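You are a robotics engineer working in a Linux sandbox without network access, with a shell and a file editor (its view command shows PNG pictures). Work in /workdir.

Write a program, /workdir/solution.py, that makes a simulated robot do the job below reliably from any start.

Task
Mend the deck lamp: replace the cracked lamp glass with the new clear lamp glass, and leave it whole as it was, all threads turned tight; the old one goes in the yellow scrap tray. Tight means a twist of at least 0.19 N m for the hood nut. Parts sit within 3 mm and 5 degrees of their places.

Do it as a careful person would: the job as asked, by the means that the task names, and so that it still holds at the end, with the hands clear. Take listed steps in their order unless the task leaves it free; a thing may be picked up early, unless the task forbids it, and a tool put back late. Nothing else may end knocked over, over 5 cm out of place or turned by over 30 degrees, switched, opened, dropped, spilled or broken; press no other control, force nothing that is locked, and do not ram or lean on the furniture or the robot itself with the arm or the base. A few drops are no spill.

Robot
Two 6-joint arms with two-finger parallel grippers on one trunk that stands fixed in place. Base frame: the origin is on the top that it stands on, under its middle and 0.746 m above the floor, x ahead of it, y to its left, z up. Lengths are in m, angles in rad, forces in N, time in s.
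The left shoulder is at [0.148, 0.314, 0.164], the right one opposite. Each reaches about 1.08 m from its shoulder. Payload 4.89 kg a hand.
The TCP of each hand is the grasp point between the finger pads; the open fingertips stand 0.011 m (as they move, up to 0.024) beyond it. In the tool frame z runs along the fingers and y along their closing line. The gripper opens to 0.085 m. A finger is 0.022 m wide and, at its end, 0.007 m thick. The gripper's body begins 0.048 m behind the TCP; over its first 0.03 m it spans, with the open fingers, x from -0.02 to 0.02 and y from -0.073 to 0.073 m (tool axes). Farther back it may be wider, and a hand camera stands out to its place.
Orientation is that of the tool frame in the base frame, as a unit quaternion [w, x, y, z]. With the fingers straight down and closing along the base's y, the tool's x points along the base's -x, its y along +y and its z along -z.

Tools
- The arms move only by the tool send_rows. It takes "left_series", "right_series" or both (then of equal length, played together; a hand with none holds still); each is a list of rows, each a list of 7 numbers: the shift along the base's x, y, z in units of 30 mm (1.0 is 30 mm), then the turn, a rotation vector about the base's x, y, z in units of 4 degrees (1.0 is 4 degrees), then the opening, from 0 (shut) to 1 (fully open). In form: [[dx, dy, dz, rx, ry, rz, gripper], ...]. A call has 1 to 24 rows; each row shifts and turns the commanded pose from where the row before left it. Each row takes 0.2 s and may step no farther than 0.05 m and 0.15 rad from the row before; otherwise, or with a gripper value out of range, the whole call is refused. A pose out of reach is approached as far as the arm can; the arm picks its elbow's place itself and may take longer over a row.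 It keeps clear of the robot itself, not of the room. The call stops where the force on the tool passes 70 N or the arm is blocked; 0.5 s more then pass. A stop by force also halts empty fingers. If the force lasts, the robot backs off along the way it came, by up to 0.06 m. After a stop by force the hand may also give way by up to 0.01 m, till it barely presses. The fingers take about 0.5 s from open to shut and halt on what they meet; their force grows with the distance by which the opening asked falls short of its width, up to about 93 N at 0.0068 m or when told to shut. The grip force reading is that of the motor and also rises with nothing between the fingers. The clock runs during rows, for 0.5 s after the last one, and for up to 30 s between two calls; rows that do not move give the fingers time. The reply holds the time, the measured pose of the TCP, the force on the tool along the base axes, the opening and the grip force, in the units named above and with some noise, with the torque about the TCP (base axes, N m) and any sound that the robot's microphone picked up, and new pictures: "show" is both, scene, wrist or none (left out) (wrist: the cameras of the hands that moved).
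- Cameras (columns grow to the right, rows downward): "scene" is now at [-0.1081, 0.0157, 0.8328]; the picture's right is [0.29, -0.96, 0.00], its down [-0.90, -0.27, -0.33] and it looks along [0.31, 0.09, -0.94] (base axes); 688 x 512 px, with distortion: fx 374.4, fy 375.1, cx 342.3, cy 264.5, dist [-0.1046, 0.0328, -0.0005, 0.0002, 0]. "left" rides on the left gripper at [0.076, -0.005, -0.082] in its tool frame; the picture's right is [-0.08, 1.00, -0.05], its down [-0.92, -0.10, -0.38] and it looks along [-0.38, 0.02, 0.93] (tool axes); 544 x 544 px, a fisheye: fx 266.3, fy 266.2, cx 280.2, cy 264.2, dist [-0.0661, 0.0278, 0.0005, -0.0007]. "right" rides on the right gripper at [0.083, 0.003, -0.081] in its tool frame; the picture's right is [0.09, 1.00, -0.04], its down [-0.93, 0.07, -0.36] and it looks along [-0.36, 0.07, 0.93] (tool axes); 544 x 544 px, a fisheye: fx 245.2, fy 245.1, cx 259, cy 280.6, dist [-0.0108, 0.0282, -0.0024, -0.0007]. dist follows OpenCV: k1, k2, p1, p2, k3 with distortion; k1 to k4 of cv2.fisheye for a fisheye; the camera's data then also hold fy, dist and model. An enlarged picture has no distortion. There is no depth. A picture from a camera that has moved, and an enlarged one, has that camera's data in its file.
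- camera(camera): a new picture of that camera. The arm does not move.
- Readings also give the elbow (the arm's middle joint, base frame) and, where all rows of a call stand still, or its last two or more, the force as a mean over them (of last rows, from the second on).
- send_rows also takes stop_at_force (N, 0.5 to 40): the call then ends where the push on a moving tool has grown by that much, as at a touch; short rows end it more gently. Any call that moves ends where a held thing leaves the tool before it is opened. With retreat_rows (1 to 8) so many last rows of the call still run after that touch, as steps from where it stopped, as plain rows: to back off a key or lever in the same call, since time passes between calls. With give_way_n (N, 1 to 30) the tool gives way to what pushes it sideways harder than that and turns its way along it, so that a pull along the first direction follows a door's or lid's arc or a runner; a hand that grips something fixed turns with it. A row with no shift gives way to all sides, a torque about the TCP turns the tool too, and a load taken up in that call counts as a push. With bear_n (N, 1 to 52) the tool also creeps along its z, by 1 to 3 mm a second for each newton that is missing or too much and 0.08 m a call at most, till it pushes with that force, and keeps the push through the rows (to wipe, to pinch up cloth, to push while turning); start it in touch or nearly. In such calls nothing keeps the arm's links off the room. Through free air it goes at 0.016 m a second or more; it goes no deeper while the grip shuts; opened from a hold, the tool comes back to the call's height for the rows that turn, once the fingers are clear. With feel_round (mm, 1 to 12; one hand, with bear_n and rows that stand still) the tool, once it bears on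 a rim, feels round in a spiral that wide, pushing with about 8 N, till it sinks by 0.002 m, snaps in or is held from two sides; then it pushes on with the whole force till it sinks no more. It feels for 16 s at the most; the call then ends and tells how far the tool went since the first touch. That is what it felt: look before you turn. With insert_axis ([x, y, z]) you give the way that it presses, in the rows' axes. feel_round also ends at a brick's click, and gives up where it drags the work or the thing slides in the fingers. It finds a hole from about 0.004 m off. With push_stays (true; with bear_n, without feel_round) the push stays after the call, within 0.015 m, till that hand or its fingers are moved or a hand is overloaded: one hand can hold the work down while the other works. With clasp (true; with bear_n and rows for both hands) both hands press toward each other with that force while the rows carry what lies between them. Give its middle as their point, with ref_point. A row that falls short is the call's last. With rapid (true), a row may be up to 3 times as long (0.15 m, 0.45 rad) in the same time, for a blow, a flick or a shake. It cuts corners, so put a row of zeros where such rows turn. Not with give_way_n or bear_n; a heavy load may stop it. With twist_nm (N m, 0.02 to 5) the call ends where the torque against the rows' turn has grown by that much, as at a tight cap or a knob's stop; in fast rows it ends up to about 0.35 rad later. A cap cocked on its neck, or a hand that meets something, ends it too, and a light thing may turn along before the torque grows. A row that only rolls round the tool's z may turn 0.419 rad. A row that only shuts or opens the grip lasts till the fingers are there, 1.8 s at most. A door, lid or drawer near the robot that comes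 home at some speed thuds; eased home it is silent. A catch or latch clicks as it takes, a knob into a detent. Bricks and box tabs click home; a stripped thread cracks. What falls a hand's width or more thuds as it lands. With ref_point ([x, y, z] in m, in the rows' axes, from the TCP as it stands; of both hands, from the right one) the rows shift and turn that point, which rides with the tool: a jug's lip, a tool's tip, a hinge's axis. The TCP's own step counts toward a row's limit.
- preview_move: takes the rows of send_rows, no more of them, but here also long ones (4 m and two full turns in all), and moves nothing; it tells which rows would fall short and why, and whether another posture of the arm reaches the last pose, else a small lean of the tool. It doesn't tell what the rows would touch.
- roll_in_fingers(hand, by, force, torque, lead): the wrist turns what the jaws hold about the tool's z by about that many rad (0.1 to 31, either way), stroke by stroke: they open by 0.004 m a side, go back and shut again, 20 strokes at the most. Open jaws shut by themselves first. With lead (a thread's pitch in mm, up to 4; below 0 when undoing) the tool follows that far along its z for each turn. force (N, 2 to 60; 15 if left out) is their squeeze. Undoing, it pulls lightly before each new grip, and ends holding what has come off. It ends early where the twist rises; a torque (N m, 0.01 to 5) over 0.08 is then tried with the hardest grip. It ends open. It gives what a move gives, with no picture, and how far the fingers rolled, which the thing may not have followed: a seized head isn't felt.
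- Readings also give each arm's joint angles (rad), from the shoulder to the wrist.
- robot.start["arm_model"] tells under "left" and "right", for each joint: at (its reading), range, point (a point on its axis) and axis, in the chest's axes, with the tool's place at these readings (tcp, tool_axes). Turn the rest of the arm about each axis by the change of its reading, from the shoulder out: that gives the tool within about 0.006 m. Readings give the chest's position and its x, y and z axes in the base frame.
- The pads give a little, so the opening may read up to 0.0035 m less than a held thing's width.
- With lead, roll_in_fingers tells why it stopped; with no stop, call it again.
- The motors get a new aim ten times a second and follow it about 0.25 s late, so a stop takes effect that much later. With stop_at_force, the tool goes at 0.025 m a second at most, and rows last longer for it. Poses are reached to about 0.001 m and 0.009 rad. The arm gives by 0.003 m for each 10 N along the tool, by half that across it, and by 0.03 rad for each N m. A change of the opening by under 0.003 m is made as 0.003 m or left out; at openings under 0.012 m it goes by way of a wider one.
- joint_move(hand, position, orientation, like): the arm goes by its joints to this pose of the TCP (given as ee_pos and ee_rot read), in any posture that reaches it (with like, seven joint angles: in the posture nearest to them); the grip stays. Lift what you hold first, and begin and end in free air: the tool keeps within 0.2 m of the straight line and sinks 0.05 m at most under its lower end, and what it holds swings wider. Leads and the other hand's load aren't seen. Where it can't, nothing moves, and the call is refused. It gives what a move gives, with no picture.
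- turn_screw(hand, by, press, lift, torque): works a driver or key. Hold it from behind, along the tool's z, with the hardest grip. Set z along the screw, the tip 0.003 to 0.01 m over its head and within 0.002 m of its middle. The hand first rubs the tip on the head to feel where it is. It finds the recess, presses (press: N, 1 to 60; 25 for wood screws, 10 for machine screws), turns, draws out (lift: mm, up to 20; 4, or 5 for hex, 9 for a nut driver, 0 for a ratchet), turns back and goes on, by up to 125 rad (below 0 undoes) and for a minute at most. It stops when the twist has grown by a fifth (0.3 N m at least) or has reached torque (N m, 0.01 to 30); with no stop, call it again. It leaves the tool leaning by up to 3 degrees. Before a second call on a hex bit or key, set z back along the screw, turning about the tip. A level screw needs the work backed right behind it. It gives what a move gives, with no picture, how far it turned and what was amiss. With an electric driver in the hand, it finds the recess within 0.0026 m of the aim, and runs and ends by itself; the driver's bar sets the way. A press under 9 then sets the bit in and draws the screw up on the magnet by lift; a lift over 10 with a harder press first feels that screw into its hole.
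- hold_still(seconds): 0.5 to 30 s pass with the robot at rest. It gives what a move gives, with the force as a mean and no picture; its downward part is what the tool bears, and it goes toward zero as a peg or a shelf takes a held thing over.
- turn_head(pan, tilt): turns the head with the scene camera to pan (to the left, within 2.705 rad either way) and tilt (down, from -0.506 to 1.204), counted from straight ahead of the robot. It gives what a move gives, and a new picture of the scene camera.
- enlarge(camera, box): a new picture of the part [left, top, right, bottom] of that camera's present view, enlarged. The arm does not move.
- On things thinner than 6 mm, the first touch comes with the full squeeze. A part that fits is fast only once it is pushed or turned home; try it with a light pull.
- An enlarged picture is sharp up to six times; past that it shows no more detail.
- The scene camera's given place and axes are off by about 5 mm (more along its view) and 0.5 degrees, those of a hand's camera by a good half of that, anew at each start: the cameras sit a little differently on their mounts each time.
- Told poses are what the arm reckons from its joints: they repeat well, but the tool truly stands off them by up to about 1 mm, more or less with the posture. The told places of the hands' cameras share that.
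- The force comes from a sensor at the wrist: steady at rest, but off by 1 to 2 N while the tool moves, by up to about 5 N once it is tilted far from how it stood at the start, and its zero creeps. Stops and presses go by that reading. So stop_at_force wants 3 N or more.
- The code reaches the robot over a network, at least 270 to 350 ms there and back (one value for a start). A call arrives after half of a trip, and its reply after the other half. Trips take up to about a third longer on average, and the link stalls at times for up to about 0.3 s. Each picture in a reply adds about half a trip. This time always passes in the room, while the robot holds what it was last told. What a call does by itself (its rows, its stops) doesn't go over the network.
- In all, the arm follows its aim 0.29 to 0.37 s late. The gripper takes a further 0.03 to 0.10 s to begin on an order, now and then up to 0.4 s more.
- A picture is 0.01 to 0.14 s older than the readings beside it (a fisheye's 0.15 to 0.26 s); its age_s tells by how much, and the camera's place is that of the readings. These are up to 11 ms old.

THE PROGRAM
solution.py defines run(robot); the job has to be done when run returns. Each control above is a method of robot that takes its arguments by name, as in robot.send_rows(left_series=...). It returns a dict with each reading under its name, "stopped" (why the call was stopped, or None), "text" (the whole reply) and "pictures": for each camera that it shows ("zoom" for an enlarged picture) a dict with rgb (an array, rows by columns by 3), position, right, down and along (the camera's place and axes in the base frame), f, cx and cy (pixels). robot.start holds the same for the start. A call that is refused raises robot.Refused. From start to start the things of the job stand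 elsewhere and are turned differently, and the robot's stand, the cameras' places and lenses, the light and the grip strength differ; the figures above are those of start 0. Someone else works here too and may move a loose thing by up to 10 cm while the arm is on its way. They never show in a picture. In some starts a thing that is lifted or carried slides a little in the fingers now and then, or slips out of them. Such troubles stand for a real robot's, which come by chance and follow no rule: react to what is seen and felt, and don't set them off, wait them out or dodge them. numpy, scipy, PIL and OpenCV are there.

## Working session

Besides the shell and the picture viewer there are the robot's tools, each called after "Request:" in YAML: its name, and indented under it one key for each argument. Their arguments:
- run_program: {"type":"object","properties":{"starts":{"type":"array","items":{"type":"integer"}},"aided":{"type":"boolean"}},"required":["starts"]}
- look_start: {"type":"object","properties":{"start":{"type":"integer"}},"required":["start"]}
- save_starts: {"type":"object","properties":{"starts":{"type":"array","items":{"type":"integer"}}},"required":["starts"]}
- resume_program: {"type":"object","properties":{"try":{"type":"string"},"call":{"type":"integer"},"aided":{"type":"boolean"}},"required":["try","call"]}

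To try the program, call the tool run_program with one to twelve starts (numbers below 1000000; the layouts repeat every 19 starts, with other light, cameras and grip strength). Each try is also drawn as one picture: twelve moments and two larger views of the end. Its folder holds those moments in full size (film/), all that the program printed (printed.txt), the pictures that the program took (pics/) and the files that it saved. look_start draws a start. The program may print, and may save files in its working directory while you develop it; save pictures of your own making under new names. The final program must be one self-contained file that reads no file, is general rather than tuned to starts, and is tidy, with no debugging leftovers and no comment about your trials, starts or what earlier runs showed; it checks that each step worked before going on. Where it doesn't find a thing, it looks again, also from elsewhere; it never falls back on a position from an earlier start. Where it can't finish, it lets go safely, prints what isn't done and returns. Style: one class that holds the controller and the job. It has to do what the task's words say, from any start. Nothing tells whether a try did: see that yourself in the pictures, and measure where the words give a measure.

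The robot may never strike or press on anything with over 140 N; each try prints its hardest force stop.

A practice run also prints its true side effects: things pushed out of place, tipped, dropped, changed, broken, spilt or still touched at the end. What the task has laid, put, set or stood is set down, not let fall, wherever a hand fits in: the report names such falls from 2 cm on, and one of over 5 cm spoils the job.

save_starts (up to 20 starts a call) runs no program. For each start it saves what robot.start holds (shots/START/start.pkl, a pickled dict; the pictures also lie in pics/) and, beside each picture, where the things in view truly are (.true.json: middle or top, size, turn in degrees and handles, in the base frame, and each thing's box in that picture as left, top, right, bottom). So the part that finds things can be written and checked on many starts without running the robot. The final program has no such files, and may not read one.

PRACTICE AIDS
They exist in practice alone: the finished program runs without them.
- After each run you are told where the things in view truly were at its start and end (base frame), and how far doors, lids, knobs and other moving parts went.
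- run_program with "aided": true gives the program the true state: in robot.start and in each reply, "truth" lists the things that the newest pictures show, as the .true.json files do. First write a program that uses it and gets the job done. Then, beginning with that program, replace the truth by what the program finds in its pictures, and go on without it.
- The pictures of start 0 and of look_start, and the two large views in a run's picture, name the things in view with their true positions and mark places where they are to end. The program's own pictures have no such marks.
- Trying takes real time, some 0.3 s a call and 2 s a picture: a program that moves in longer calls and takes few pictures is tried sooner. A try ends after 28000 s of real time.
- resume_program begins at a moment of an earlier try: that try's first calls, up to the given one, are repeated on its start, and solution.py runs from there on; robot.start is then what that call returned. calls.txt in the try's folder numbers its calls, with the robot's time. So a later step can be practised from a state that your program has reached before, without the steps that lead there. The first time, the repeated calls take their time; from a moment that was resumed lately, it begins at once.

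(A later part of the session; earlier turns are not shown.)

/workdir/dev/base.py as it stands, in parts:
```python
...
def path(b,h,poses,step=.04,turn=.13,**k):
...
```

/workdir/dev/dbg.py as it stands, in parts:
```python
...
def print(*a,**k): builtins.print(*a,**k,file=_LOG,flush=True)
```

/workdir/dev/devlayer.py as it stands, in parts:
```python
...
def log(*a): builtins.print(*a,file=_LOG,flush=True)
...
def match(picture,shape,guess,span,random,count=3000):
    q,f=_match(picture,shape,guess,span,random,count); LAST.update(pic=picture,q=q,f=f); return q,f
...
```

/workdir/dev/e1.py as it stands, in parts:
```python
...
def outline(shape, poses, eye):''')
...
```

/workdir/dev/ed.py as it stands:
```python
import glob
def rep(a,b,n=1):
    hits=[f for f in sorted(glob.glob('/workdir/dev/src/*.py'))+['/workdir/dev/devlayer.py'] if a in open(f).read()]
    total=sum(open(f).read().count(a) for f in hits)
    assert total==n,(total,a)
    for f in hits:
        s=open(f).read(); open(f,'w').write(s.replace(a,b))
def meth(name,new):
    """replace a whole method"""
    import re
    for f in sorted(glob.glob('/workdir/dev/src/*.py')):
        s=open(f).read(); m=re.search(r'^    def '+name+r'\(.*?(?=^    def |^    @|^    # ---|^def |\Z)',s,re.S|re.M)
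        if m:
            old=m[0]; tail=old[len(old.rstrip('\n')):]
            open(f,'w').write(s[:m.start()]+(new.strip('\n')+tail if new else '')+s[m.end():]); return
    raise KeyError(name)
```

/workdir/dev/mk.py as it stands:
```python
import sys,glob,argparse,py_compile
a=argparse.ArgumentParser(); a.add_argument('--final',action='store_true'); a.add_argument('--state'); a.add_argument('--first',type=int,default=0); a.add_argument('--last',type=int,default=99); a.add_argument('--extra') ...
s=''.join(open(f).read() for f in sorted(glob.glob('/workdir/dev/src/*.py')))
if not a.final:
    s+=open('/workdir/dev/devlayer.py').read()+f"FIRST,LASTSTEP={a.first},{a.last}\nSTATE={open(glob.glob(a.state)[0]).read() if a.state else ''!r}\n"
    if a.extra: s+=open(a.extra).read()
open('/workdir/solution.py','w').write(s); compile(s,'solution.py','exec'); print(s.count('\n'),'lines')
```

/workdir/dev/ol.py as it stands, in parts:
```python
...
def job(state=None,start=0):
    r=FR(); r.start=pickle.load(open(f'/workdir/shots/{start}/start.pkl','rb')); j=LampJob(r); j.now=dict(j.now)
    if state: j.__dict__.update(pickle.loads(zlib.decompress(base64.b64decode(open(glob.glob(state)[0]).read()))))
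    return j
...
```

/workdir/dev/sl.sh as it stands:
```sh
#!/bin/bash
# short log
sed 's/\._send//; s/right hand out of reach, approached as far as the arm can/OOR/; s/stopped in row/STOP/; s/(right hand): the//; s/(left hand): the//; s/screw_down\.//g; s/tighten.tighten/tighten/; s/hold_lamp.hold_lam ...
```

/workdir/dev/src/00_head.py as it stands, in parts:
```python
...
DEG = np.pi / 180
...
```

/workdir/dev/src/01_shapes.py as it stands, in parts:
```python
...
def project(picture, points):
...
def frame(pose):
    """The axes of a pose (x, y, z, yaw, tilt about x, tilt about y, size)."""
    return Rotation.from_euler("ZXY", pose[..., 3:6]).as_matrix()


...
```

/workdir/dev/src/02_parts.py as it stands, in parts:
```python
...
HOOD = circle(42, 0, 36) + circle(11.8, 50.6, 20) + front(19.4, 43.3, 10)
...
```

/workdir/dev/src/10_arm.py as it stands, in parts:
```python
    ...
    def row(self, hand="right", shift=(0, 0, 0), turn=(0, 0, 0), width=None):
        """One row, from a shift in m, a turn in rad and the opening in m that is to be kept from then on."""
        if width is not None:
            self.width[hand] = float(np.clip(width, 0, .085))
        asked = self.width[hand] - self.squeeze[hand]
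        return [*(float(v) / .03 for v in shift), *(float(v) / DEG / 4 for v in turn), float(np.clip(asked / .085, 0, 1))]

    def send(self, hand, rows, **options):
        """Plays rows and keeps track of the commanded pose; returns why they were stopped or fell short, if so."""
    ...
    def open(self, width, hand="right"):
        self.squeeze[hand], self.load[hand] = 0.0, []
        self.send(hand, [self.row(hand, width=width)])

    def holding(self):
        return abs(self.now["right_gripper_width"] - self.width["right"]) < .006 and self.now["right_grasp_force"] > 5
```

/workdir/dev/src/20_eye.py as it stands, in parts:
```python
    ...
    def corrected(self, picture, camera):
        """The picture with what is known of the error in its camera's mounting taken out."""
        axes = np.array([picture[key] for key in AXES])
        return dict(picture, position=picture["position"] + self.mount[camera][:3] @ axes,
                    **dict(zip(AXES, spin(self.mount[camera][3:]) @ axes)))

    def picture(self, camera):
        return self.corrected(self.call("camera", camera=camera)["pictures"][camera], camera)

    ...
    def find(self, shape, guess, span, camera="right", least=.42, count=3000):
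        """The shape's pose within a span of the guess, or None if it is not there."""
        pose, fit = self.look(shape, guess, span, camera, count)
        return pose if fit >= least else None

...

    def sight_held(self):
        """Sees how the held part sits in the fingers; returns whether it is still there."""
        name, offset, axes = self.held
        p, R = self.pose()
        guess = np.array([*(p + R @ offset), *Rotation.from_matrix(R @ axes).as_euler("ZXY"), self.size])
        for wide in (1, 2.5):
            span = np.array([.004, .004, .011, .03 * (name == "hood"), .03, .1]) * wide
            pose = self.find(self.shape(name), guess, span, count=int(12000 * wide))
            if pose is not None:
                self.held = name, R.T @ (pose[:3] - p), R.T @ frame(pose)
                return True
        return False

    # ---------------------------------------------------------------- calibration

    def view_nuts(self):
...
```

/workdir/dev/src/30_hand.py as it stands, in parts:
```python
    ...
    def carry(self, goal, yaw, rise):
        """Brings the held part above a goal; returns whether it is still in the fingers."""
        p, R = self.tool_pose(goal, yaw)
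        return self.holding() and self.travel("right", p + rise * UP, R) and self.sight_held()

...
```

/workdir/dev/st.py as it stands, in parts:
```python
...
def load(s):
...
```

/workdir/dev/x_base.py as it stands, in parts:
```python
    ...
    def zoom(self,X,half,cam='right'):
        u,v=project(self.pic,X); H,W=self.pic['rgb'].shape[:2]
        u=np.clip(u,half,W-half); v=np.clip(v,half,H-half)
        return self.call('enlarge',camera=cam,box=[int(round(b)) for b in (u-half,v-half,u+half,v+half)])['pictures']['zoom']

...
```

Request:
run_program:
  starts: [76,152,323,92,54,6,12,14,18,10,23,15]
  aided: true

```text
start 76: the program ran to its end; ended at 17 s after 9 calls; force stops 0; side effects: none; picture: runs/050_start76/film.png
truly, at the start (base frame, m): clear lamp glass middle [0.023, 0.291, 0.032], turned -46.0 degrees; lamp hood middle [0.025, 0.157, 0.136], turned -85.0 degrees; hood nut middle [0.021, 0.212, 0.126], turned -86.0 degrees; hood nut middle [0.03, 0.103, 0.126], turned -85.0 degrees; cracked lamp glass middle [0.025, 0.157, 0.076], turned -85.0 degrees; yellow scrap tray top [0.171, -0.118, -0.002], turned -91.0 degrees; leaflet middle [0.354, 0.244, 0.119], turned -85.0 degrees; scrap tray middle [0.171, -0.118, 0.009], turned -91.0 degrees; deck lamp middle [0.025, 0.157, 0.063], turned -85.0 degrees
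truly, at the end (base frame, m): clear lamp glass middle [0.023, 0.291, 0.032], turned -46.0 degrees; lamp hood middle [0.028, 0.155, 0.136], turned -88.0 degrees; hood nut middle [0.026, 0.21, 0.126], turned -91.0 degrees; hood nut middle [0.03, 0.1, 0.126], turned -88.0 degrees; cracked lamp glass middle [0.029, 0.155, 0.076], turned -88.0 degrees; yellow scrap tray top [0.171, -0.118, -0.002], turned -91.0 degrees
The lamp is mended and the cracked glass is in the tray.

start 152: the program ran to its end; ended at 18 s after 9 calls; force stops 0; side effects: none; picture: runs/050_start152/film.png
truly, at the start (base frame, m): clear lamp glass middle [0.023, 0.291, 0.032], turned -46.0 degrees; lamp hood middle [0.025, 0.157, 0.136], turned -85.0 degrees; hood nut middle [0.02, 0.212, 0.126], turned -86.0 degrees; hood nut middle [0.03, 0.102, 0.126], turned -85.0 degrees; cracked lamp glass middle [0.025, 0.157, 0.076], turned -85.0 degrees; yellow scrap tray top [0.171, -0.118, -0.002], turned -91.0 degrees; leaflet middle [0.354, 0.244, 0.119], turned -85.0 degrees; scrap tray middle [0.171, -0.118, 0.009], turned -91.0 degrees; deck lamp middle [0.025, 0.157, 0.063], turned -85.0 degrees
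truly, at the end (base frame, m): clear lamp glass middle [0.023, 0.291, 0.032], turned -46.0 degrees; lamp hood middle [0.025, 0.156, 0.136], turned -85.0 degrees; hood nut middle [0.02, 0.211, 0.126], turned -86.0 degrees; hood nut middle [0.03, 0.101, 0.126], turned -85.0 degrees; cracked lamp glass middle [0.025, 0.156, 0.076], turned -85.0 degrees; yellow scrap tray top [0.171, -0.118, -0.002], turned -91.0 degrees
The lamp is mended and the cracked glass is in the tray.

start 323: the program ran to its end; ended at 17 s after 9 calls; force stops 0; side effects: none; picture: runs/050_start323/film.png
truly, at the start (base frame, m): clear lamp glass middle [0.023, 0.291, 0.032], turned -46.0 degrees; lamp hood middle [0.024, 0.155, 0.136], turned -84.0 degrees; hood nut middle [0.019, 0.21, 0.126], turned -85.0 degrees; hood nut middle [0.029, 0.1, 0.126], turned -84.0 degrees; cracked lamp glass middle [0.024, 0.155, 0.076], turned -84.0 degrees; yellow scrap tray top [0.171, -0.118, -0.002], turned -91.0 degrees; leaflet middle [0.354, 0.244, 0.119], turned -85.0 degrees; scrap tray middle [0.171, -0.118, 0.009], turned -91.0 degrees; deck lamp middle [0.024, 0.155, 0.063], turned -84.0 degrees
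truly, at the end (base frame, m): clear lamp glass middle [0.023, 0.291, 0.032], turned -46.0 degrees; lamp hood middle [0.024, 0.155, 0.136], turned -84.0 degrees; hood nut middle [0.019, 0.21, 0.126], turned -85.0 degrees; hood nut middle [0.029, 0.1, 0.126], turned -84.0 degrees; cracked lamp glass middle [0.024, 0.155, 0.076], turned -84.0 degrees; yellow scrap tray top [0.171, -0.118, -0.002], turned -91.0 degrees
The lamp is mended and the cracked glass is in the tray.

start 92: the program ran to its end; ended at 16 s after 7 calls; force stops 0; side effects: none; picture: runs/050_start92/film.png
truly, at the start (base frame, m): clear lamp glass middle [0.213, 0.354, 0.032], turned -76.0 degrees; lamp hood middle [0.091, 0.142, 0.141], turned -91.0 degrees; hood nut middle [0.092, 0.2, 0.131], turned -91.0 degrees; hood nut middle [0.09, 0.085, 0.131], turned -91.0 degrees; cracked lamp glass middle [0.091, 0.141, 0.078], turned -91.0 degrees; yellow scrap tray top [0.184, -0.104, -0.003], turned -82.0 degrees; leaflet middle [0.39, 0.279, 0.119], turned -99.0 degrees; scrap tray middle [0.184, -0.104, 0.009], turned -82.0 degrees; deck lamp middle [0.091, 0.142, 0.065], turned -91.0 degrees
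truly, at the end (base frame, m): clear lamp glass middle [0.213, 0.354, 0.032], turned -76.0 degrees; lamp hood middle [0.091, 0.142, 0.141], turned -91.0 degrees; hood nut middle [0.092, 0.2, 0.131], turned -91.0 degrees; hood nut middle [0.09, 0.085, 0.131], turned -91.0 degrees; cracked lamp glass middle [0.091, 0.141, 0.078], turned -91.0 degrees; yellow scrap tray top [0.184, -0.104, -0.003], turned -82.0 degrees
The lamp is mended and the cracked glass is in the tray.

start 54: the program ran to its end; ended at 15 s after 7 calls; force stops 0; side effects: none; picture: runs/050_start54/film.png
truly, at the start (base frame, m): clear lamp glass middle [0.213, 0.354, 0.032], turned -76.0 degrees; lamp hood middle [0.091, 0.143, 0.141], turned -90.0 degrees; hood nut middle [0.092, 0.2, 0.131], turned -91.0 degrees; hood nut middle [0.091, 0.085, 0.131], turned -91.0 degrees; cracked lamp glass middle [0.091, 0.141, 0.078], turned -90.0 degrees; yellow scrap tray top [0.184, -0.104, -0.003], turned -82.0 degrees; leaflet middle [0.39, 0.279, 0.119], turned -99.0 degrees; scrap tray middle [0.184, -0.104, 0.009], turned -82.0 degrees; deck lamp middle [0.091, 0.143, 0.065], turned -91.0 degrees
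truly, at the end (base frame, m): clear lamp glass middle [0.213, 0.354, 0.032], turned -76.0 degrees; lamp hood middle [0.092, 0.142, 0.141], turned -91.0 degrees; hood nut middle [0.092, 0.2, 0.131], turned -91.0 degrees; hood nut middle [0.091, 0.085, 0.131], turned -91.0 degrees; cracked lamp glass middle [0.091, 0.141, 0.078], turned -90.0 degrees; yellow scrap tray top [0.184, -0.104, -0.003], turned -82.0 degrees
The lamp is mended and the cracked glass is in the tray.

start 6: the program ran to its end; ended at 11 s after 4 calls; force stops 0; side effects: none; picture: runs/050_start6/film.png
truly, at the start (base frame, m): clear lamp glass middle [0.172, 0.339, 0.04], turned -89.0 degrees; lamp hood middle [0.134, 0.138, 0.158], turned -89.0 degrees; hood nut middle [0.133, 0.201, 0.147], turned -89.0 degrees; hood nut middle [0.135, 0.076, 0.147], turned -89.0 degrees; cracked lamp glass middle [0.134, 0.138, 0.089], turned -89.0 degrees; yellow scrap tray top [0.138, -0.152, 0.0], turned -89.0 degrees; leaflet middle [0.433, 0.142, 0.13], turned -89.0 degrees; deck lamp middle [0.134, 0.138, 0.075], turned -89.0 degrees
truly, at the end (base frame, m): clear lamp glass middle [0.172, 0.339, 0.04], turned -89.0 degrees; lamp hood middle [0.134, 0.138, 0.158], turned -89.0 degrees; hood nut middle [0.133, 0.201, 0.147], turned -89.0 degrees; hood nut middle [0.135, 0.076, 0.147], turned -89.0 degrees; cracked lamp glass middle [0.134, 0.138, 0.089], turned -89.0 degrees; yellow scrap tray top [0.138, -0.152, 0.0], turned -89.0 degrees
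The lamp is mended and the cracked glass is in the tray.

start 12: the program ran to its end; ended at 10 s after 4 calls; force stops 0; side effects: none; picture: runs/050_start12/film.png
truly, at the start (base frame, m): clear lamp glass middle [0.107, 0.297, 0.033], turned -59.0 degrees; lamp hood middle [0.136, 0.151, 0.136], turned -89.0 degrees; hood nut middle [0.135, 0.205, 0.127], turned -89.0 degrees; hood nut middle [0.138, 0.096, 0.127], turned -89.0 degrees; cracked lamp glass middle [0.136, 0.151, 0.076], turned -89.0 degrees; yellow scrap tray top [0.089, -0.147, -0.001], turned -83.0 degrees; leaflet middle [0.47, 0.209, 0.118], turned -107.0 degrees; deck lamp middle [0.136, 0.151, 0.064], turned -89.0 degrees
truly, at the end (base frame, m): clear lamp glass middle [0.107, 0.297, 0.033], turned -59.0 degrees; lamp hood middle [0.136, 0.151, 0.136], turned -89.0 degrees; hood nut middle [0.135, 0.205, 0.127], turned -89.0 degrees; hood nut middle [0.138, 0.096, 0.127], turned -89.0 degrees; cracked lamp glass middle [0.136, 0.151, 0.076], turned -89.0 degrees; yellow scrap tray top [0.089, -0.147, -0.001], turned -83.0 degrees
The lamp is mended and the cracked glass is in the tray.

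start 14: the program ran to its end; ended at 16 s after 7 calls; force stops 0; side effects: none; picture: runs/050_start14/film.png
truly, at the start (base frame, m): clear lamp glass middle [0.082, 0.29, 0.029], turned -122.0 degrees; lamp hood middle [0.14, 0.143, 0.133], turned -90.0 degrees; hood nut middle [0.141, 0.198, 0.123], turned -90.0 degrees; hood nut middle [0.14, 0.087, 0.123], turned -90.0 degrees; cracked lamp glass middle [0.14, 0.143, 0.073], turned -90.0 degrees; yellow scrap tray top [0.166, -0.035, -0.005], turned -93.0 degrees; leaflet middle [0.425, 0.096, 0.114], turned -72.0 degrees; scrap tray middle [0.166, -0.035, 0.007], turned -93.0 degrees; deck lamp middle [0.14, 0.143, 0.06], turned -90.0 degrees
truly, at the end (base frame, m): clear lamp glass middle [0.082, 0.29, 0.029], turned -122.0 degrees; lamp hood middle [0.14, 0.143, 0.133], turned -90.0 degrees; hood nut middle [0.141, 0.198, 0.123], turned -90.0 degrees; hood nut middle [0.14, 0.087, 0.123], turned -90.0 degrees; cracked lamp glass middle [0.14, 0.143, 0.073], turned -90.0 degrees; yellow scrap tray top [0.166, -0.035, -0.005], turned -93.0 degrees
The lamp is mended and the cracked glass is in the tray.

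start 18: the program ran to its end; ended at 11 s after 4 calls; force stops 0; side effects: none; picture: runs/050_start18/film.png
truly, at the start (base frame, m): clear lamp glass middle [0.196, 0.318, 0.038], turned -94.0 degrees; lamp hood middle [0.142, 0.121, 0.156], turned -94.0 degrees; hood nut middle [0.147, 0.183, 0.145], turned -94.0 degrees; hood nut middle [0.138, 0.059, 0.145], turned -94.0 degrees; cracked lamp glass middle [0.142, 0.121, 0.088], turned -94.0 degrees; yellow scrap tray top [0.121, -0.168, 0.0], turned -94.0 degrees; leaflet middle [0.44, 0.1, 0.122], turned -94.0 degrees
truly, at the end (base frame, m): clear lamp glass middle [0.196, 0.318, 0.038], turned -94.0 degrees; lamp hood middle [0.142, 0.121, 0.156], turned -94.0 degrees; hood nut middle [0.147, 0.183, 0.145], turned -94.0 degrees; hood nut middle [0.138, 0.059, 0.145], turned -94.0 degrees; cracked lamp glass middle [0.142, 0.121, 0.088], turned -94.0 degrees; yellow scrap tray top [0.121, -0.168, 0.0], turned -94.0 degrees
The lamp is mended and the cracked glass is in the tray.

start 10: the program ran to its end; ended at 9 s after 4 calls; force stops 0; side effects: none; picture: runs/050_start10/film.png
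truly, at the start (base frame, m): clear lamp glass middle [0.237, 0.158, 0.037], turned -116.0 degrees; lamp hood middle [0.151, 0.033, 0.14], turned -96.0 degrees; hood nut middle [0.156, 0.087, 0.13], turned -96.0 degrees; hood nut middle [0.145, -0.022, 0.13], turned -96.0 degrees; cracked lamp glass middle [0.151, 0.033, 0.08], turned -96.0 degrees; yellow scrap tray top [0.109, -0.202, 0.003], turned -128.0 degrees; leaflet middle [0.437, 0.025, 0.129], turned -107.0 degrees
truly, at the end (base frame, m): clear lamp glass middle [0.237, 0.158, 0.037], turned -116.0 degrees; lamp hood middle [0.151, 0.033, 0.14], turned -96.0 degrees; hood nut middle [0.156, 0.087, 0.13], turned -96.0 degrees; hood nut middle [0.145, -0.022, 0.13], turned -96.0 degrees; cracked lamp glass middle [0.151, 0.033, 0.08], turned -96.0 degrees; yellow scrap tray top [0.109, -0.202, 0.003], turned -128.0 degrees
The lamp is mended and the cracked glass is in the tray.

start 23: the program ran to its end; ended at 10 s after 4 calls; force stops 0; side effects: none; picture: runs/050_start23/film.png
truly, at the start (base frame, m): clear lamp glass middle [0.187, 0.347, 0.041], turned -91.0 degrees; lamp hood middle [0.145, 0.147, 0.159], turned -91.0 degrees; hood nut middle [0.146, 0.209, 0.148], turned -91.0 degrees; hood nut middle [0.145, 0.085, 0.148], turned -91.0 degrees; cracked lamp glass middle [0.145, 0.147, 0.091], turned -91.0 degrees; yellow scrap tray top [0.142, -0.143, 0.003], turned -91.0 degrees; leaflet middle [0.444, 0.144, 0.122], turned -91.0 degrees; deck lamp middle [0.145, 0.147, 0.076], turned -91.0 degrees; scrap tray middle [0.142, -0.143, 0.014], turned -91.0 degrees
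truly, at the end (base frame, m): clear lamp glass middle [0.187, 0.347, 0.041], turned -91.0 degrees; lamp hood middle [0.145, 0.147, 0.159], turned -91.0 degrees; hood nut middle [0.146, 0.209, 0.148], turned -91.0 degrees; hood nut middle [0.145, 0.085, 0.148], turned -91.0 degrees; cracked lamp glass middle [0.145, 0.147, 0.091], turned -91.0 degrees; yellow scrap tray top [0.142, -0.143, 0.003], turned -91.0 degrees
The lamp is mended and the cracked glass is in the tray.

start 15: the program ran to its end; ended at 10 s after 4 calls; force stops 0; side effects: none; picture: runs/050_start15/film.png
truly, at the start (base frame, m): clear lamp glass middle [0.183, 0.341, 0.037], turned -100.0 degrees; lamp hood middle [0.108, 0.149, 0.144], turned -92.0 degrees; hood nut middle [0.11, 0.205, 0.134], turned -92.0 degrees; hood nut middle [0.107, 0.093, 0.134], turned -92.0 degrees; cracked lamp glass middle [0.108, 0.149, 0.082], turned -92.0 degrees; yellow scrap tray top [0.082, -0.152, 0.003], turned -79.0 degrees; leaflet middle [0.375, 0.19, 0.122], turned -100.0 degrees; deck lamp middle [0.108, 0.149, 0.069], turned -92.0 degrees
truly, at the end (base frame, m): clear lamp glass middle [0.183, 0.341, 0.037], turned -100.0 degrees; lamp hood middle [0.108, 0.149, 0.144], turned -92.0 degrees; hood nut middle [0.11, 0.205, 0.134], turned -92.0 degrees; hood nut middle [0.107, 0.093, 0.134], turned -92.0 degrees; cracked lamp glass middle [0.108, 0.149, 0.082], turned -92.0 degrees; yellow scrap tray top [0.082, -0.152, 0.003], turned -79.0 degrees
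The lamp is mended and the cracked glass is in the tray.
```

```bash
cd /workdir/dev; for s in 76 152 323 92 54 14; do echo "# $s"; bash sl.sh < ../runs/050_start$s/log.txt | cut -c1-100 | grep -v "===\|raise_arms r\|GLASS"; done; grep -h WHOLE ../runs/050_start{6,12,18,10,23,15}/log.txt | cut -c1-80
```

```text
# 76
2 FIND WHOLE_LAMP s ok 0.62 [23.4 167.3 0.0] d[5.3 1.6 0.0] err[-1.6 10.3 25.0] y-85 t0
7 [10] raise_arms.free_shoulder.follow l p[352.4 383.6 437.0] y19.8 F[-0.1 0.2 0.2] T-0.01 w85.3 g0 
 >> the left upper arm leant on something, up to 26 N
8 [13] raise_arms.follow l p[387.3 396.1 691.6] y19.7 F[-0.6 0.4 0. ] T-0.01 w85.3 g0 
9 [17] raise_arms.follow r p[360.3 -285.9 542.2] y-0.1 F[-0.3 -0.3 -0.3] T-0.01 w85.3 g0 
# 152
2 FIND WHOLE_LAMP s ok 0.57 [25.8 144.6 0.0] d[5.1 1.8 0.0] err[0.8 -12.4 25.0] y-85 t0
7 [10] raise_arms.free_shoulder.follow l p[351.9 383.7 436.8] y20.0 F[0.6 0.4 0. ] T-0.01 w85.1 g0 
 >> the left upper arm leant on something, up to 16 N
8 [14] raise_arms.follow l p[388.3 398.1 691.2] y20.0 F[-0.3 -0.3 -0.3] T-0.02 w85.1 g0 
9 [17] raise_arms.follow r p[360.1 -286.1 542.0] y-0.0 F[0.3 0.4 0.1] T0.04 w85.1 g0 
# 323
2 FIND WHOLE_LAMP s ok 0.61 [34.1 152.3 0.0] d[5.0 1.8 0.0] err[10.1 -2.7 25.0] y-84 t0
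7 [10] raise_arms.free_shoulder.follow l p[352.0 384.1 436.7] y20.1 F[ 0.2 -0.8 0.6] T0.01 w85.0 g0 
8 [14] raise_arms.follow l p[388.3 398.3 691.6] y20.3 F[ 0.4 -0.2 0. ] T0.0 w85.0 g0 
9 [17] raise_arms.follow r p[360.4 -285.7 541.5] y-0.0 F[ 0.3 0.2 -0.6] T0.0 w85.0 g0 
# 92
2 FIND WHOLE_LAMP s ok 0.64 [93.8 145.4 0.0] d[7.0 -0.5 0.0] err[2.8 3.4 20.0] y-91 t0
5 [8] raise_arms.free_shoulder.follow l p[258.7 204.2 436.6] y-19.9 F[ 0.2 0.6 -0.4] T0.0 w85.3 g0 
6 [12] raise_arms.follow l p[268.1 199.9 692.2] y-20.4 F[-0.1 0.2 0. ] T-0.01 w85.3 g0 
7 [16] raise_arms.follow r p[359.9 -285.6 542.4] y-0.0 F[ 0.2 -0.4 -0.5] T-0.03 w85.3 g0 
# 54
2 FIND WHOLE_LAMP s ok 0.62 [83.7 142.8 0.0] d[6.8 0.5 0.0] err[-7.3 -0.2 20.0] y-91 t0
5 [8] raise_arms.free_shoulder.follow l p[259.0 203.9 437.1] y-20.1 F[0.4 0.2 0. ] T-0.02 w85.1 g0 
6 [11] raise_arms.follow l p[268.9 201.2 692.0] y-20.0 F[ 0.3 -0.2 1. ] T-0.01 w85.1 g0 
7 [15] raise_arms.follow r p[360.5 -285.8 542.2] y-0.0 F[ 0.2 -0.1 0.3] T-0.01 w85.1 g0 
# 14
2 FIND WHOLE_LAMP s ok 0.61 [142.4 145.8 0.0] d[7.3 -0.6 0.0] err[2.4 2.8 28.0] y-90 t0
5 [7] raise_arms.free_shoulder.follow l p[375.3 584.1 466.8] y20.0 F[-0.5 -0.3 -0.2] T0.0 w85.2 g0 
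6 [11] raise_arms.follow l p[356.6 562.3 691.7] y49.8 F[-0.4 -0.6 -0.1] T-0.01 w85.2 g0 
7 [16] raise_arms.follow r p[359.6 -286.5 542.6] y0.0 F[0. 0.3 0.2] T0.0 w85.2 g0 
2   FIND WHOLE_LAMP s ok 0.60 [130.8 127.0 0.0] a[1.0 0.0 0.0] s0.994 d[6.1 -1.1
2   FIND WHOLE_LAMP s ok 0.64 [131.9 144.3 0.0] a[1.6 0.0 0.0] s0.876 d[6.6 -0.1
2   FIND WHOLE_LAMP s ok 0.61 [139.4 118.4 0.0] a[-4.1 0.0 0.0] s0.986 d[5.4 -1.
2   FIND WHOLE_LAMP s ok 0.59 [144.8 33.7 0.0] a[-6.0 0.0 0.0] s0.884 d[5.2 -2.0
2   FIND WHOLE_LAMP s ok 0.56 [151.1 144.2 0.0] a[-0.1 0.0 0.0] s0.997 d[4.8 -1.
2   FIND WHOLE_LAMP s ok 0.60 [111.8 142.1 0.0] a[-1.4 0.0 0.0] s0.896 d[4.6 -1.
```

```bash
cd /workdir/dev; ls ../runs/047_start78/pics | sed -n '5,9p'; ls ../runs/047_start78/pics | wc -l;  grep -c FIND ../runs/047_start78/log.txt; cat ../runs/047_start78/pics/$(ls ../runs/047_start78/pics | grep zoom.json | head -1); cat ol.py | head -20; python3 - <<'E'
import glob,re,collections
C=collections.Counter(); F=collections.defaultdict(list)
for f in glob.glob('/workdir/runs/0[34]*/log.txt'):
    L=[l for l in open(f) if not l.startswith('  ')]
    for i,l in enumerate(L[:-2]):
        if 'carry.travel' in l and 'FIND' in L[i+1]:
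            k=L[i+1].split()[2]; C[k,L[i+1].split()[4],L[i+2].split()[4] if 'NONE' in L[i+1] else '']+=1; F[k].append(float(L[i+1].split()[5]))
print(C)
for k in F: print(k,sorted(F[k])[:40])
E
```

```text
000_scene.json
000_scene.png
005_scene.json
005_scene.png
006_zoom.json
226
105
{"position": [-0.095, 0.0114, 0.8422], "right": [0.1728, -0.985, 0.0], "down": [-0.8696, -0.1525, -0.4695], "along": [0.4625, 0.0811, -0.8829], "f": 1543.6, "cx": 489.9, "cy": -61.4, "age_s": 0.047}"""offline helper: load a state dump + poses"""
import pickle,base64,zlib,glob,numpy as np,sys
src=''.join(open(f).read() for f in sorted(glob.glob('/workdir/dev/src/*.py')))
exec(src)
np.set_printoptions(precision=4, suppress=True, linewidth=170)
class FR: pass
def job(state=None,start=0):
    r=FR(); r.start=pickle.load(open(f'/workdir/shots/{start}/start.pkl','rb')); j=LampJob(r); j.now=dict(j.now)
    if state: j.__dict__.update(pickle.loads(zlib.decompress(base64.b64decode(open(glob.glob(state)[0]).read()))))
    return j
def setpose(j,hand,p,R):
    x,y,z,w=Rotation.from_matrix(R).as_quat(); j.now[hand+'_ee_pos']=np.array(p); j.now[hand+'_ee_rot']=[w,x,y,z]
Counter({('NUT', 'ok', ''): 222, ('GLASS', 'ok', ''): 118, ('HOOD', 'ok', ''): 95, ('HOOD', 'NONE', 'ok'): 8})
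NUT [0.56, 0.67, 0.68, 0.69, 0.69, 0.69, 0.69, 0.7, 0.7, 0.7, 0.71, 0.71, 0.71, 0.71, 0.72, 0.72, 0.72, 0.72, 0.72, 0.72, 0.72, 0.72, 0.72, 0.72, 0.72, 0.72, 0.72, 0.73, 0.73, 0.73, 0.73, 0.73, 0.73, 0.73, 0.74, 0.74, 0.74, 0.74, 0.74, 0.74]
HOOD [0.29, 0.29, 0.29, 0.3, 0.33, 0.35, 0.36, 0.38, 0.46, 0.49, 0.52, 0.52, 0.53, 0.54, 0.55, 0.56, 0.56, 0.56, 0.56, 0.56, 0.57, 0.57, 0.57, 0.57, 0.58, 0.58, 0.58, 0.58, 0.58, 0.58, 0.58, 0.59, 0.59, 0.59, 0.59, 0.59, 0.59, 0.59, 0.59, 0.59]
GLASS [0.44, 0.45, 0.48, 0.69, 0.69, 0.69, 0.69, 0.69, 0.7, 0.7, 0.71, 0.72, 0.72, 0.72, 0.72, 0.72, 0.73, 0.73, 0.73, 0.73, 0.73, 0.73, 0.73, 0.73, 0.73, 0.73, 0.73, 0.73, 0.74, 0.74, 0.74, 0.74, 0.74, 0.74, 0.74, 0.74, 0.74, 0.74, 0.74, 0.75]
```

```bash
cd /workdir/dev; cat > m1.py <<'E'
from ol import *
import re,json,time
from PIL import Image
import ol
def match2(picture, shape, guess, span, random, count=3000):
    guess, span = np.asarray(guess, float), np.asarray(span, float)
    pixels = project(picture, outline(shape, guess + np.eye(8, 7, -1) * 1e-3, picture["position"])[0])
    per_pixel = 1e-3 / (np.linalg.norm(pixels[1:] - pixels[0], axis=-1).mean(1) + 1e-6)
    blur = 1.5
    while np.prod(np.maximum(span / per_pixel / blur, 1)) > count:
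        blur *= 1.1
    return blur
cases=[]
for d in sorted(glob.glob('/workdir/runs/04[47]_start*')):
    st=glob.glob(d+'/state_*_s5.b64')
    if not st: continue
    j=job(st[0]); L=[l for l in open(d+'/log.txt') if not l.startswith('  ')]
    for i,l in enumerate(L[:-2]):
        if 'carry.travel' in l and 'FIND' in L[i+1] and sys.argv[1] in L[i+1]:
            m=L[i+1]; n=int(m.split()[0]); v=[np.array(x.split(),float) for x in re.findall(r'\[([^]]*)\]',m)]
            pic=json.load(open(f'{d}/pics/{n:03d}_zoom.json')); pic={k:np.array(x) for k,x in pic.items()}; pic['rgb']=np.array(Image.open(f'{d}/pics/{n:03d}_zoom.png').convert('RGB'))
            cases.append((d[-8:],n,j.corrected(pic,'right'),np.array([*(v[0]-v[2])/1000,v[1][0]*DEG,0,0,j.size]),float(m.split()[5])))
shape=globals()[sys.argv[1]]; rng=np.random.default_rng(0)
for d,n,pic,g,f in cases:
    o=''
    for wide,count in ((.3,4000),(.5,12000),(1,12000),(1,12000),(2.5,30000)):
        t=time.time(); q,fit=match(pic,shape,g,np.array([.004,.004,.011,.03*(shape is HOOD),.03,.1,0])*wide,rng,count); o+=f' {fit:.2f}'
    print(d,n,f,o)
E
python3 m1.py HOOD
```

```text
Traceback (most recent call last):
  File "/workdir/dev/m1.py", line 21, in <module>
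    pic=json.load(open(f'{d}/pics/{n:03d}_zoom.json')); pic={k:np.array(x) for k,x in pic.items()}; pic['rgb']=np.array(Image.open(f'{d}/pics/{n:03d}_zoom.png').convert('RGB'))
                  ~~~~^^^^^^^^^^^^^^^^^^^^^^^^^^^^^^^
FileNotFoundError: [Errno 2] No such file or directory: '/workdir/runs/044_start60/pics/194_zoom.json'
```

```bash
cd /workdir/dev; ls ../runs/044_start60/pics | grep -c zoom.json; grep -c FIND ../runs/044_start60/log.txt; python3 - <<'E'
s=open('m1.py').read()
s=s.replace("            pic=json.load(open(f'{d}/pics/{n:03d}_zoom.json'))","            fn=sorted(glob.glob(d+'/pics/*zoom.json'))[sum('FIND' in x for x in L[:i+1])]\n            pic=json.load(open(fn))").replace("Image.open(f'{d}/pics/{n:03d}_zoom.png')","Image.open(fn[:-4]+'png')")
open('m1.py','w').write(s)
E
python3 m1.py HOOD
```

```text
93
93
_start60 194 0.61  0.61 0.61 0.61 0.61 0.61
_start60 252 0.63  0.62 0.63 0.62 0.63 0.63
_start61 198 0.63  0.63 0.63 0.63 0.62 0.63
_start61 257 0.66  0.66 0.66 0.66 0.66 0.66
_start62 189 0.6  0.61 0.61 0.60 0.61 0.61
_start62 248 0.58  0.58 0.58 0.58 0.58 0.58
_start64 201 0.6  0.59 0.60 0.60 0.60 0.60
_start64 259 0.64  0.64 0.64 0.64 0.64 0.64
_start65 216 0.6  0.60 0.60 0.60 0.60 0.60
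_start65 274 0.59  0.58 0.59 0.58 0.59 0.58
_start67 195 0.29  0.28 0.35 0.39 0.40 0.54
_start67 255 0.56  0.56 0.55 0.56 0.56 0.55
_start68 215 0.59  0.60 0.60 0.60 0.60 0.60
_start68 274 0.64  0.64 0.64 0.64 0.64 0.64
_start69 220 0.57  0.57 0.57 0.57 0.57 0.57
_start69 279 0.61  0.60 0.60 0.60 0.60 0.60
_start70 190 0.62  0.61 0.62 0.61 0.61 0.61
_start70 249 0.6  0.61 0.61 0.61 0.61 0.61
_start71 261 0.61  0.61 0.61 0.61 0.61 0.61
_start71 319 0.59  0.60 0.60 0.59 0.59 0.60
_start73 236 0.59  0.59 0.59 0.59 0.59 0.59
_start73 324 0.52  0.43 0.49 0.52 0.53 0.52
_start73 343 0.33  0.34 0.41 0.46 0.46 0.59
start123 258 0.6  0.61 0.61 0.61 0.60 0.61
start123 334 0.64  0.65 0.64 0.64 0.64 0.64
_start66 267 0.58  0.59 0.59 0.59 0.59 0.59
_start66 325 0.38  0.39 0.48 0.53 0.53 0.67
_start74 198 0.59  0.59 0.59 0.59 0.59 0.59
_start74 256 0.63  0.64 0.63 0.63 0.63 0.63
_start75 196 0.62  0.62 0.62 0.62 0.62 0.62
_start75 264 0.63  0.64 0.64 0.63 0.64 0.64
_start77 203 0.52  0.61 0.62 0.62 0.63 0.62
_start77 268 0.59  0.59 0.60 0.59 0.58 0.59
_start78 189 0.35  0.37 0.42 0.51 0.51 0.61
_start78 249 0.36  0.36 0.43 0.48 0.48 0.62
```

```bash
cd /workdir/dev; grep -h -A1 "carry.travel" ../runs/0[34]*/log.txt /dev/null | grep "FIND GLASS r ok 0.4" | cut -c1-150; grep -l "FIND GLASS r ok 0.4[458] " ../runs/0[34]*/log.txt; grep -A1 -h "FIND HOOD r NONE 0.[23]" ../runs/04[47]*/log.txt | grep " ok " | cut -c1-150
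```

```text
192   FIND GLASS r ok 0.45 [97.0 -185.3 129.8] a[-89.9 -0.1 -0.1] s0.873 d[0.7 -0.7 -3.3] err[1.0 -1.3 1.8] y-90 t3
../runs/033_start29/log.txt
../runs/044_start73/log.txt
196   FIND HOOD r ok 0.51 [409.3 -287.7 32.8] a[-34.1 -0.7 -0.5] s0.872 d[0.8 -0.1 -3.1] err[0.3 0.3 -0.1] y-125 t0
344   FIND HOOD r ok 0.59 [97.2 130.0 180.3] a[-4.7 -0.3 0.0] s0.920 d[0.3 -0.3 -1.8] err[-0.8 -0.0 -0.2] y-95 t0
326   FIND HOOD r ok 0.62 [129.0 172.0 181.7] a[0.4 -0.1 -0.8] s0.910 d[0.5 0.2 -0.7] err[0.0 0.0 -0.3] y-90 t0
190   FIND HOOD r ok 0.59 [424.0 -273.1 35.1] a[-55.6 0.4 -1.1] s0.917 d[-0.0 -0.5 -0.2] err[1.0 -0.1 -0.4] y-145 t0
250   FIND HOOD r ok 0.56 [138.5 129.5 189.4] a[-8.2 -0.6 -0.1] s0.917 d[0.2 -0.3 0.0] err[0.5 0.5 -1.2] y-99 t0
```

```bash
cd /workdir/dev; cat > /tmp/e.py <<'E'
import sys; sys.path.insert(0,'/workdir/dev')
from ed import *
meth('sight_held','''
    def sight_held(self):
        """Sees how the held part sits in the fingers; returns whether it is still seen or felt there."""
        name, offset, axes = self.held
        p, R = self.pose()
        guess = np.array([*(p + R @ offset), *Rotation.from_matrix(R @ axes).as_euler("ZXY"), self.size])
        for wide, least in ((1, .54), (2.5, .42)):
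            span = np.array([.004, .004, .011, .08 * (name == "hood"), .03, .1]) * wide
            pose = self.find(self.shape(name), guess, span, least=least, count=int(12000 * wide))
            if pose is not None:
                self.held = name, R.T @ (pose[:3] - p), R.T @ frame(pose)
                return True
        self.send("right", [self.row()])
        return self.holding()
''')
E
python3 /tmp/e.py; cp -r src src_051; python3 mk.py
```

```text
1512 lines
```

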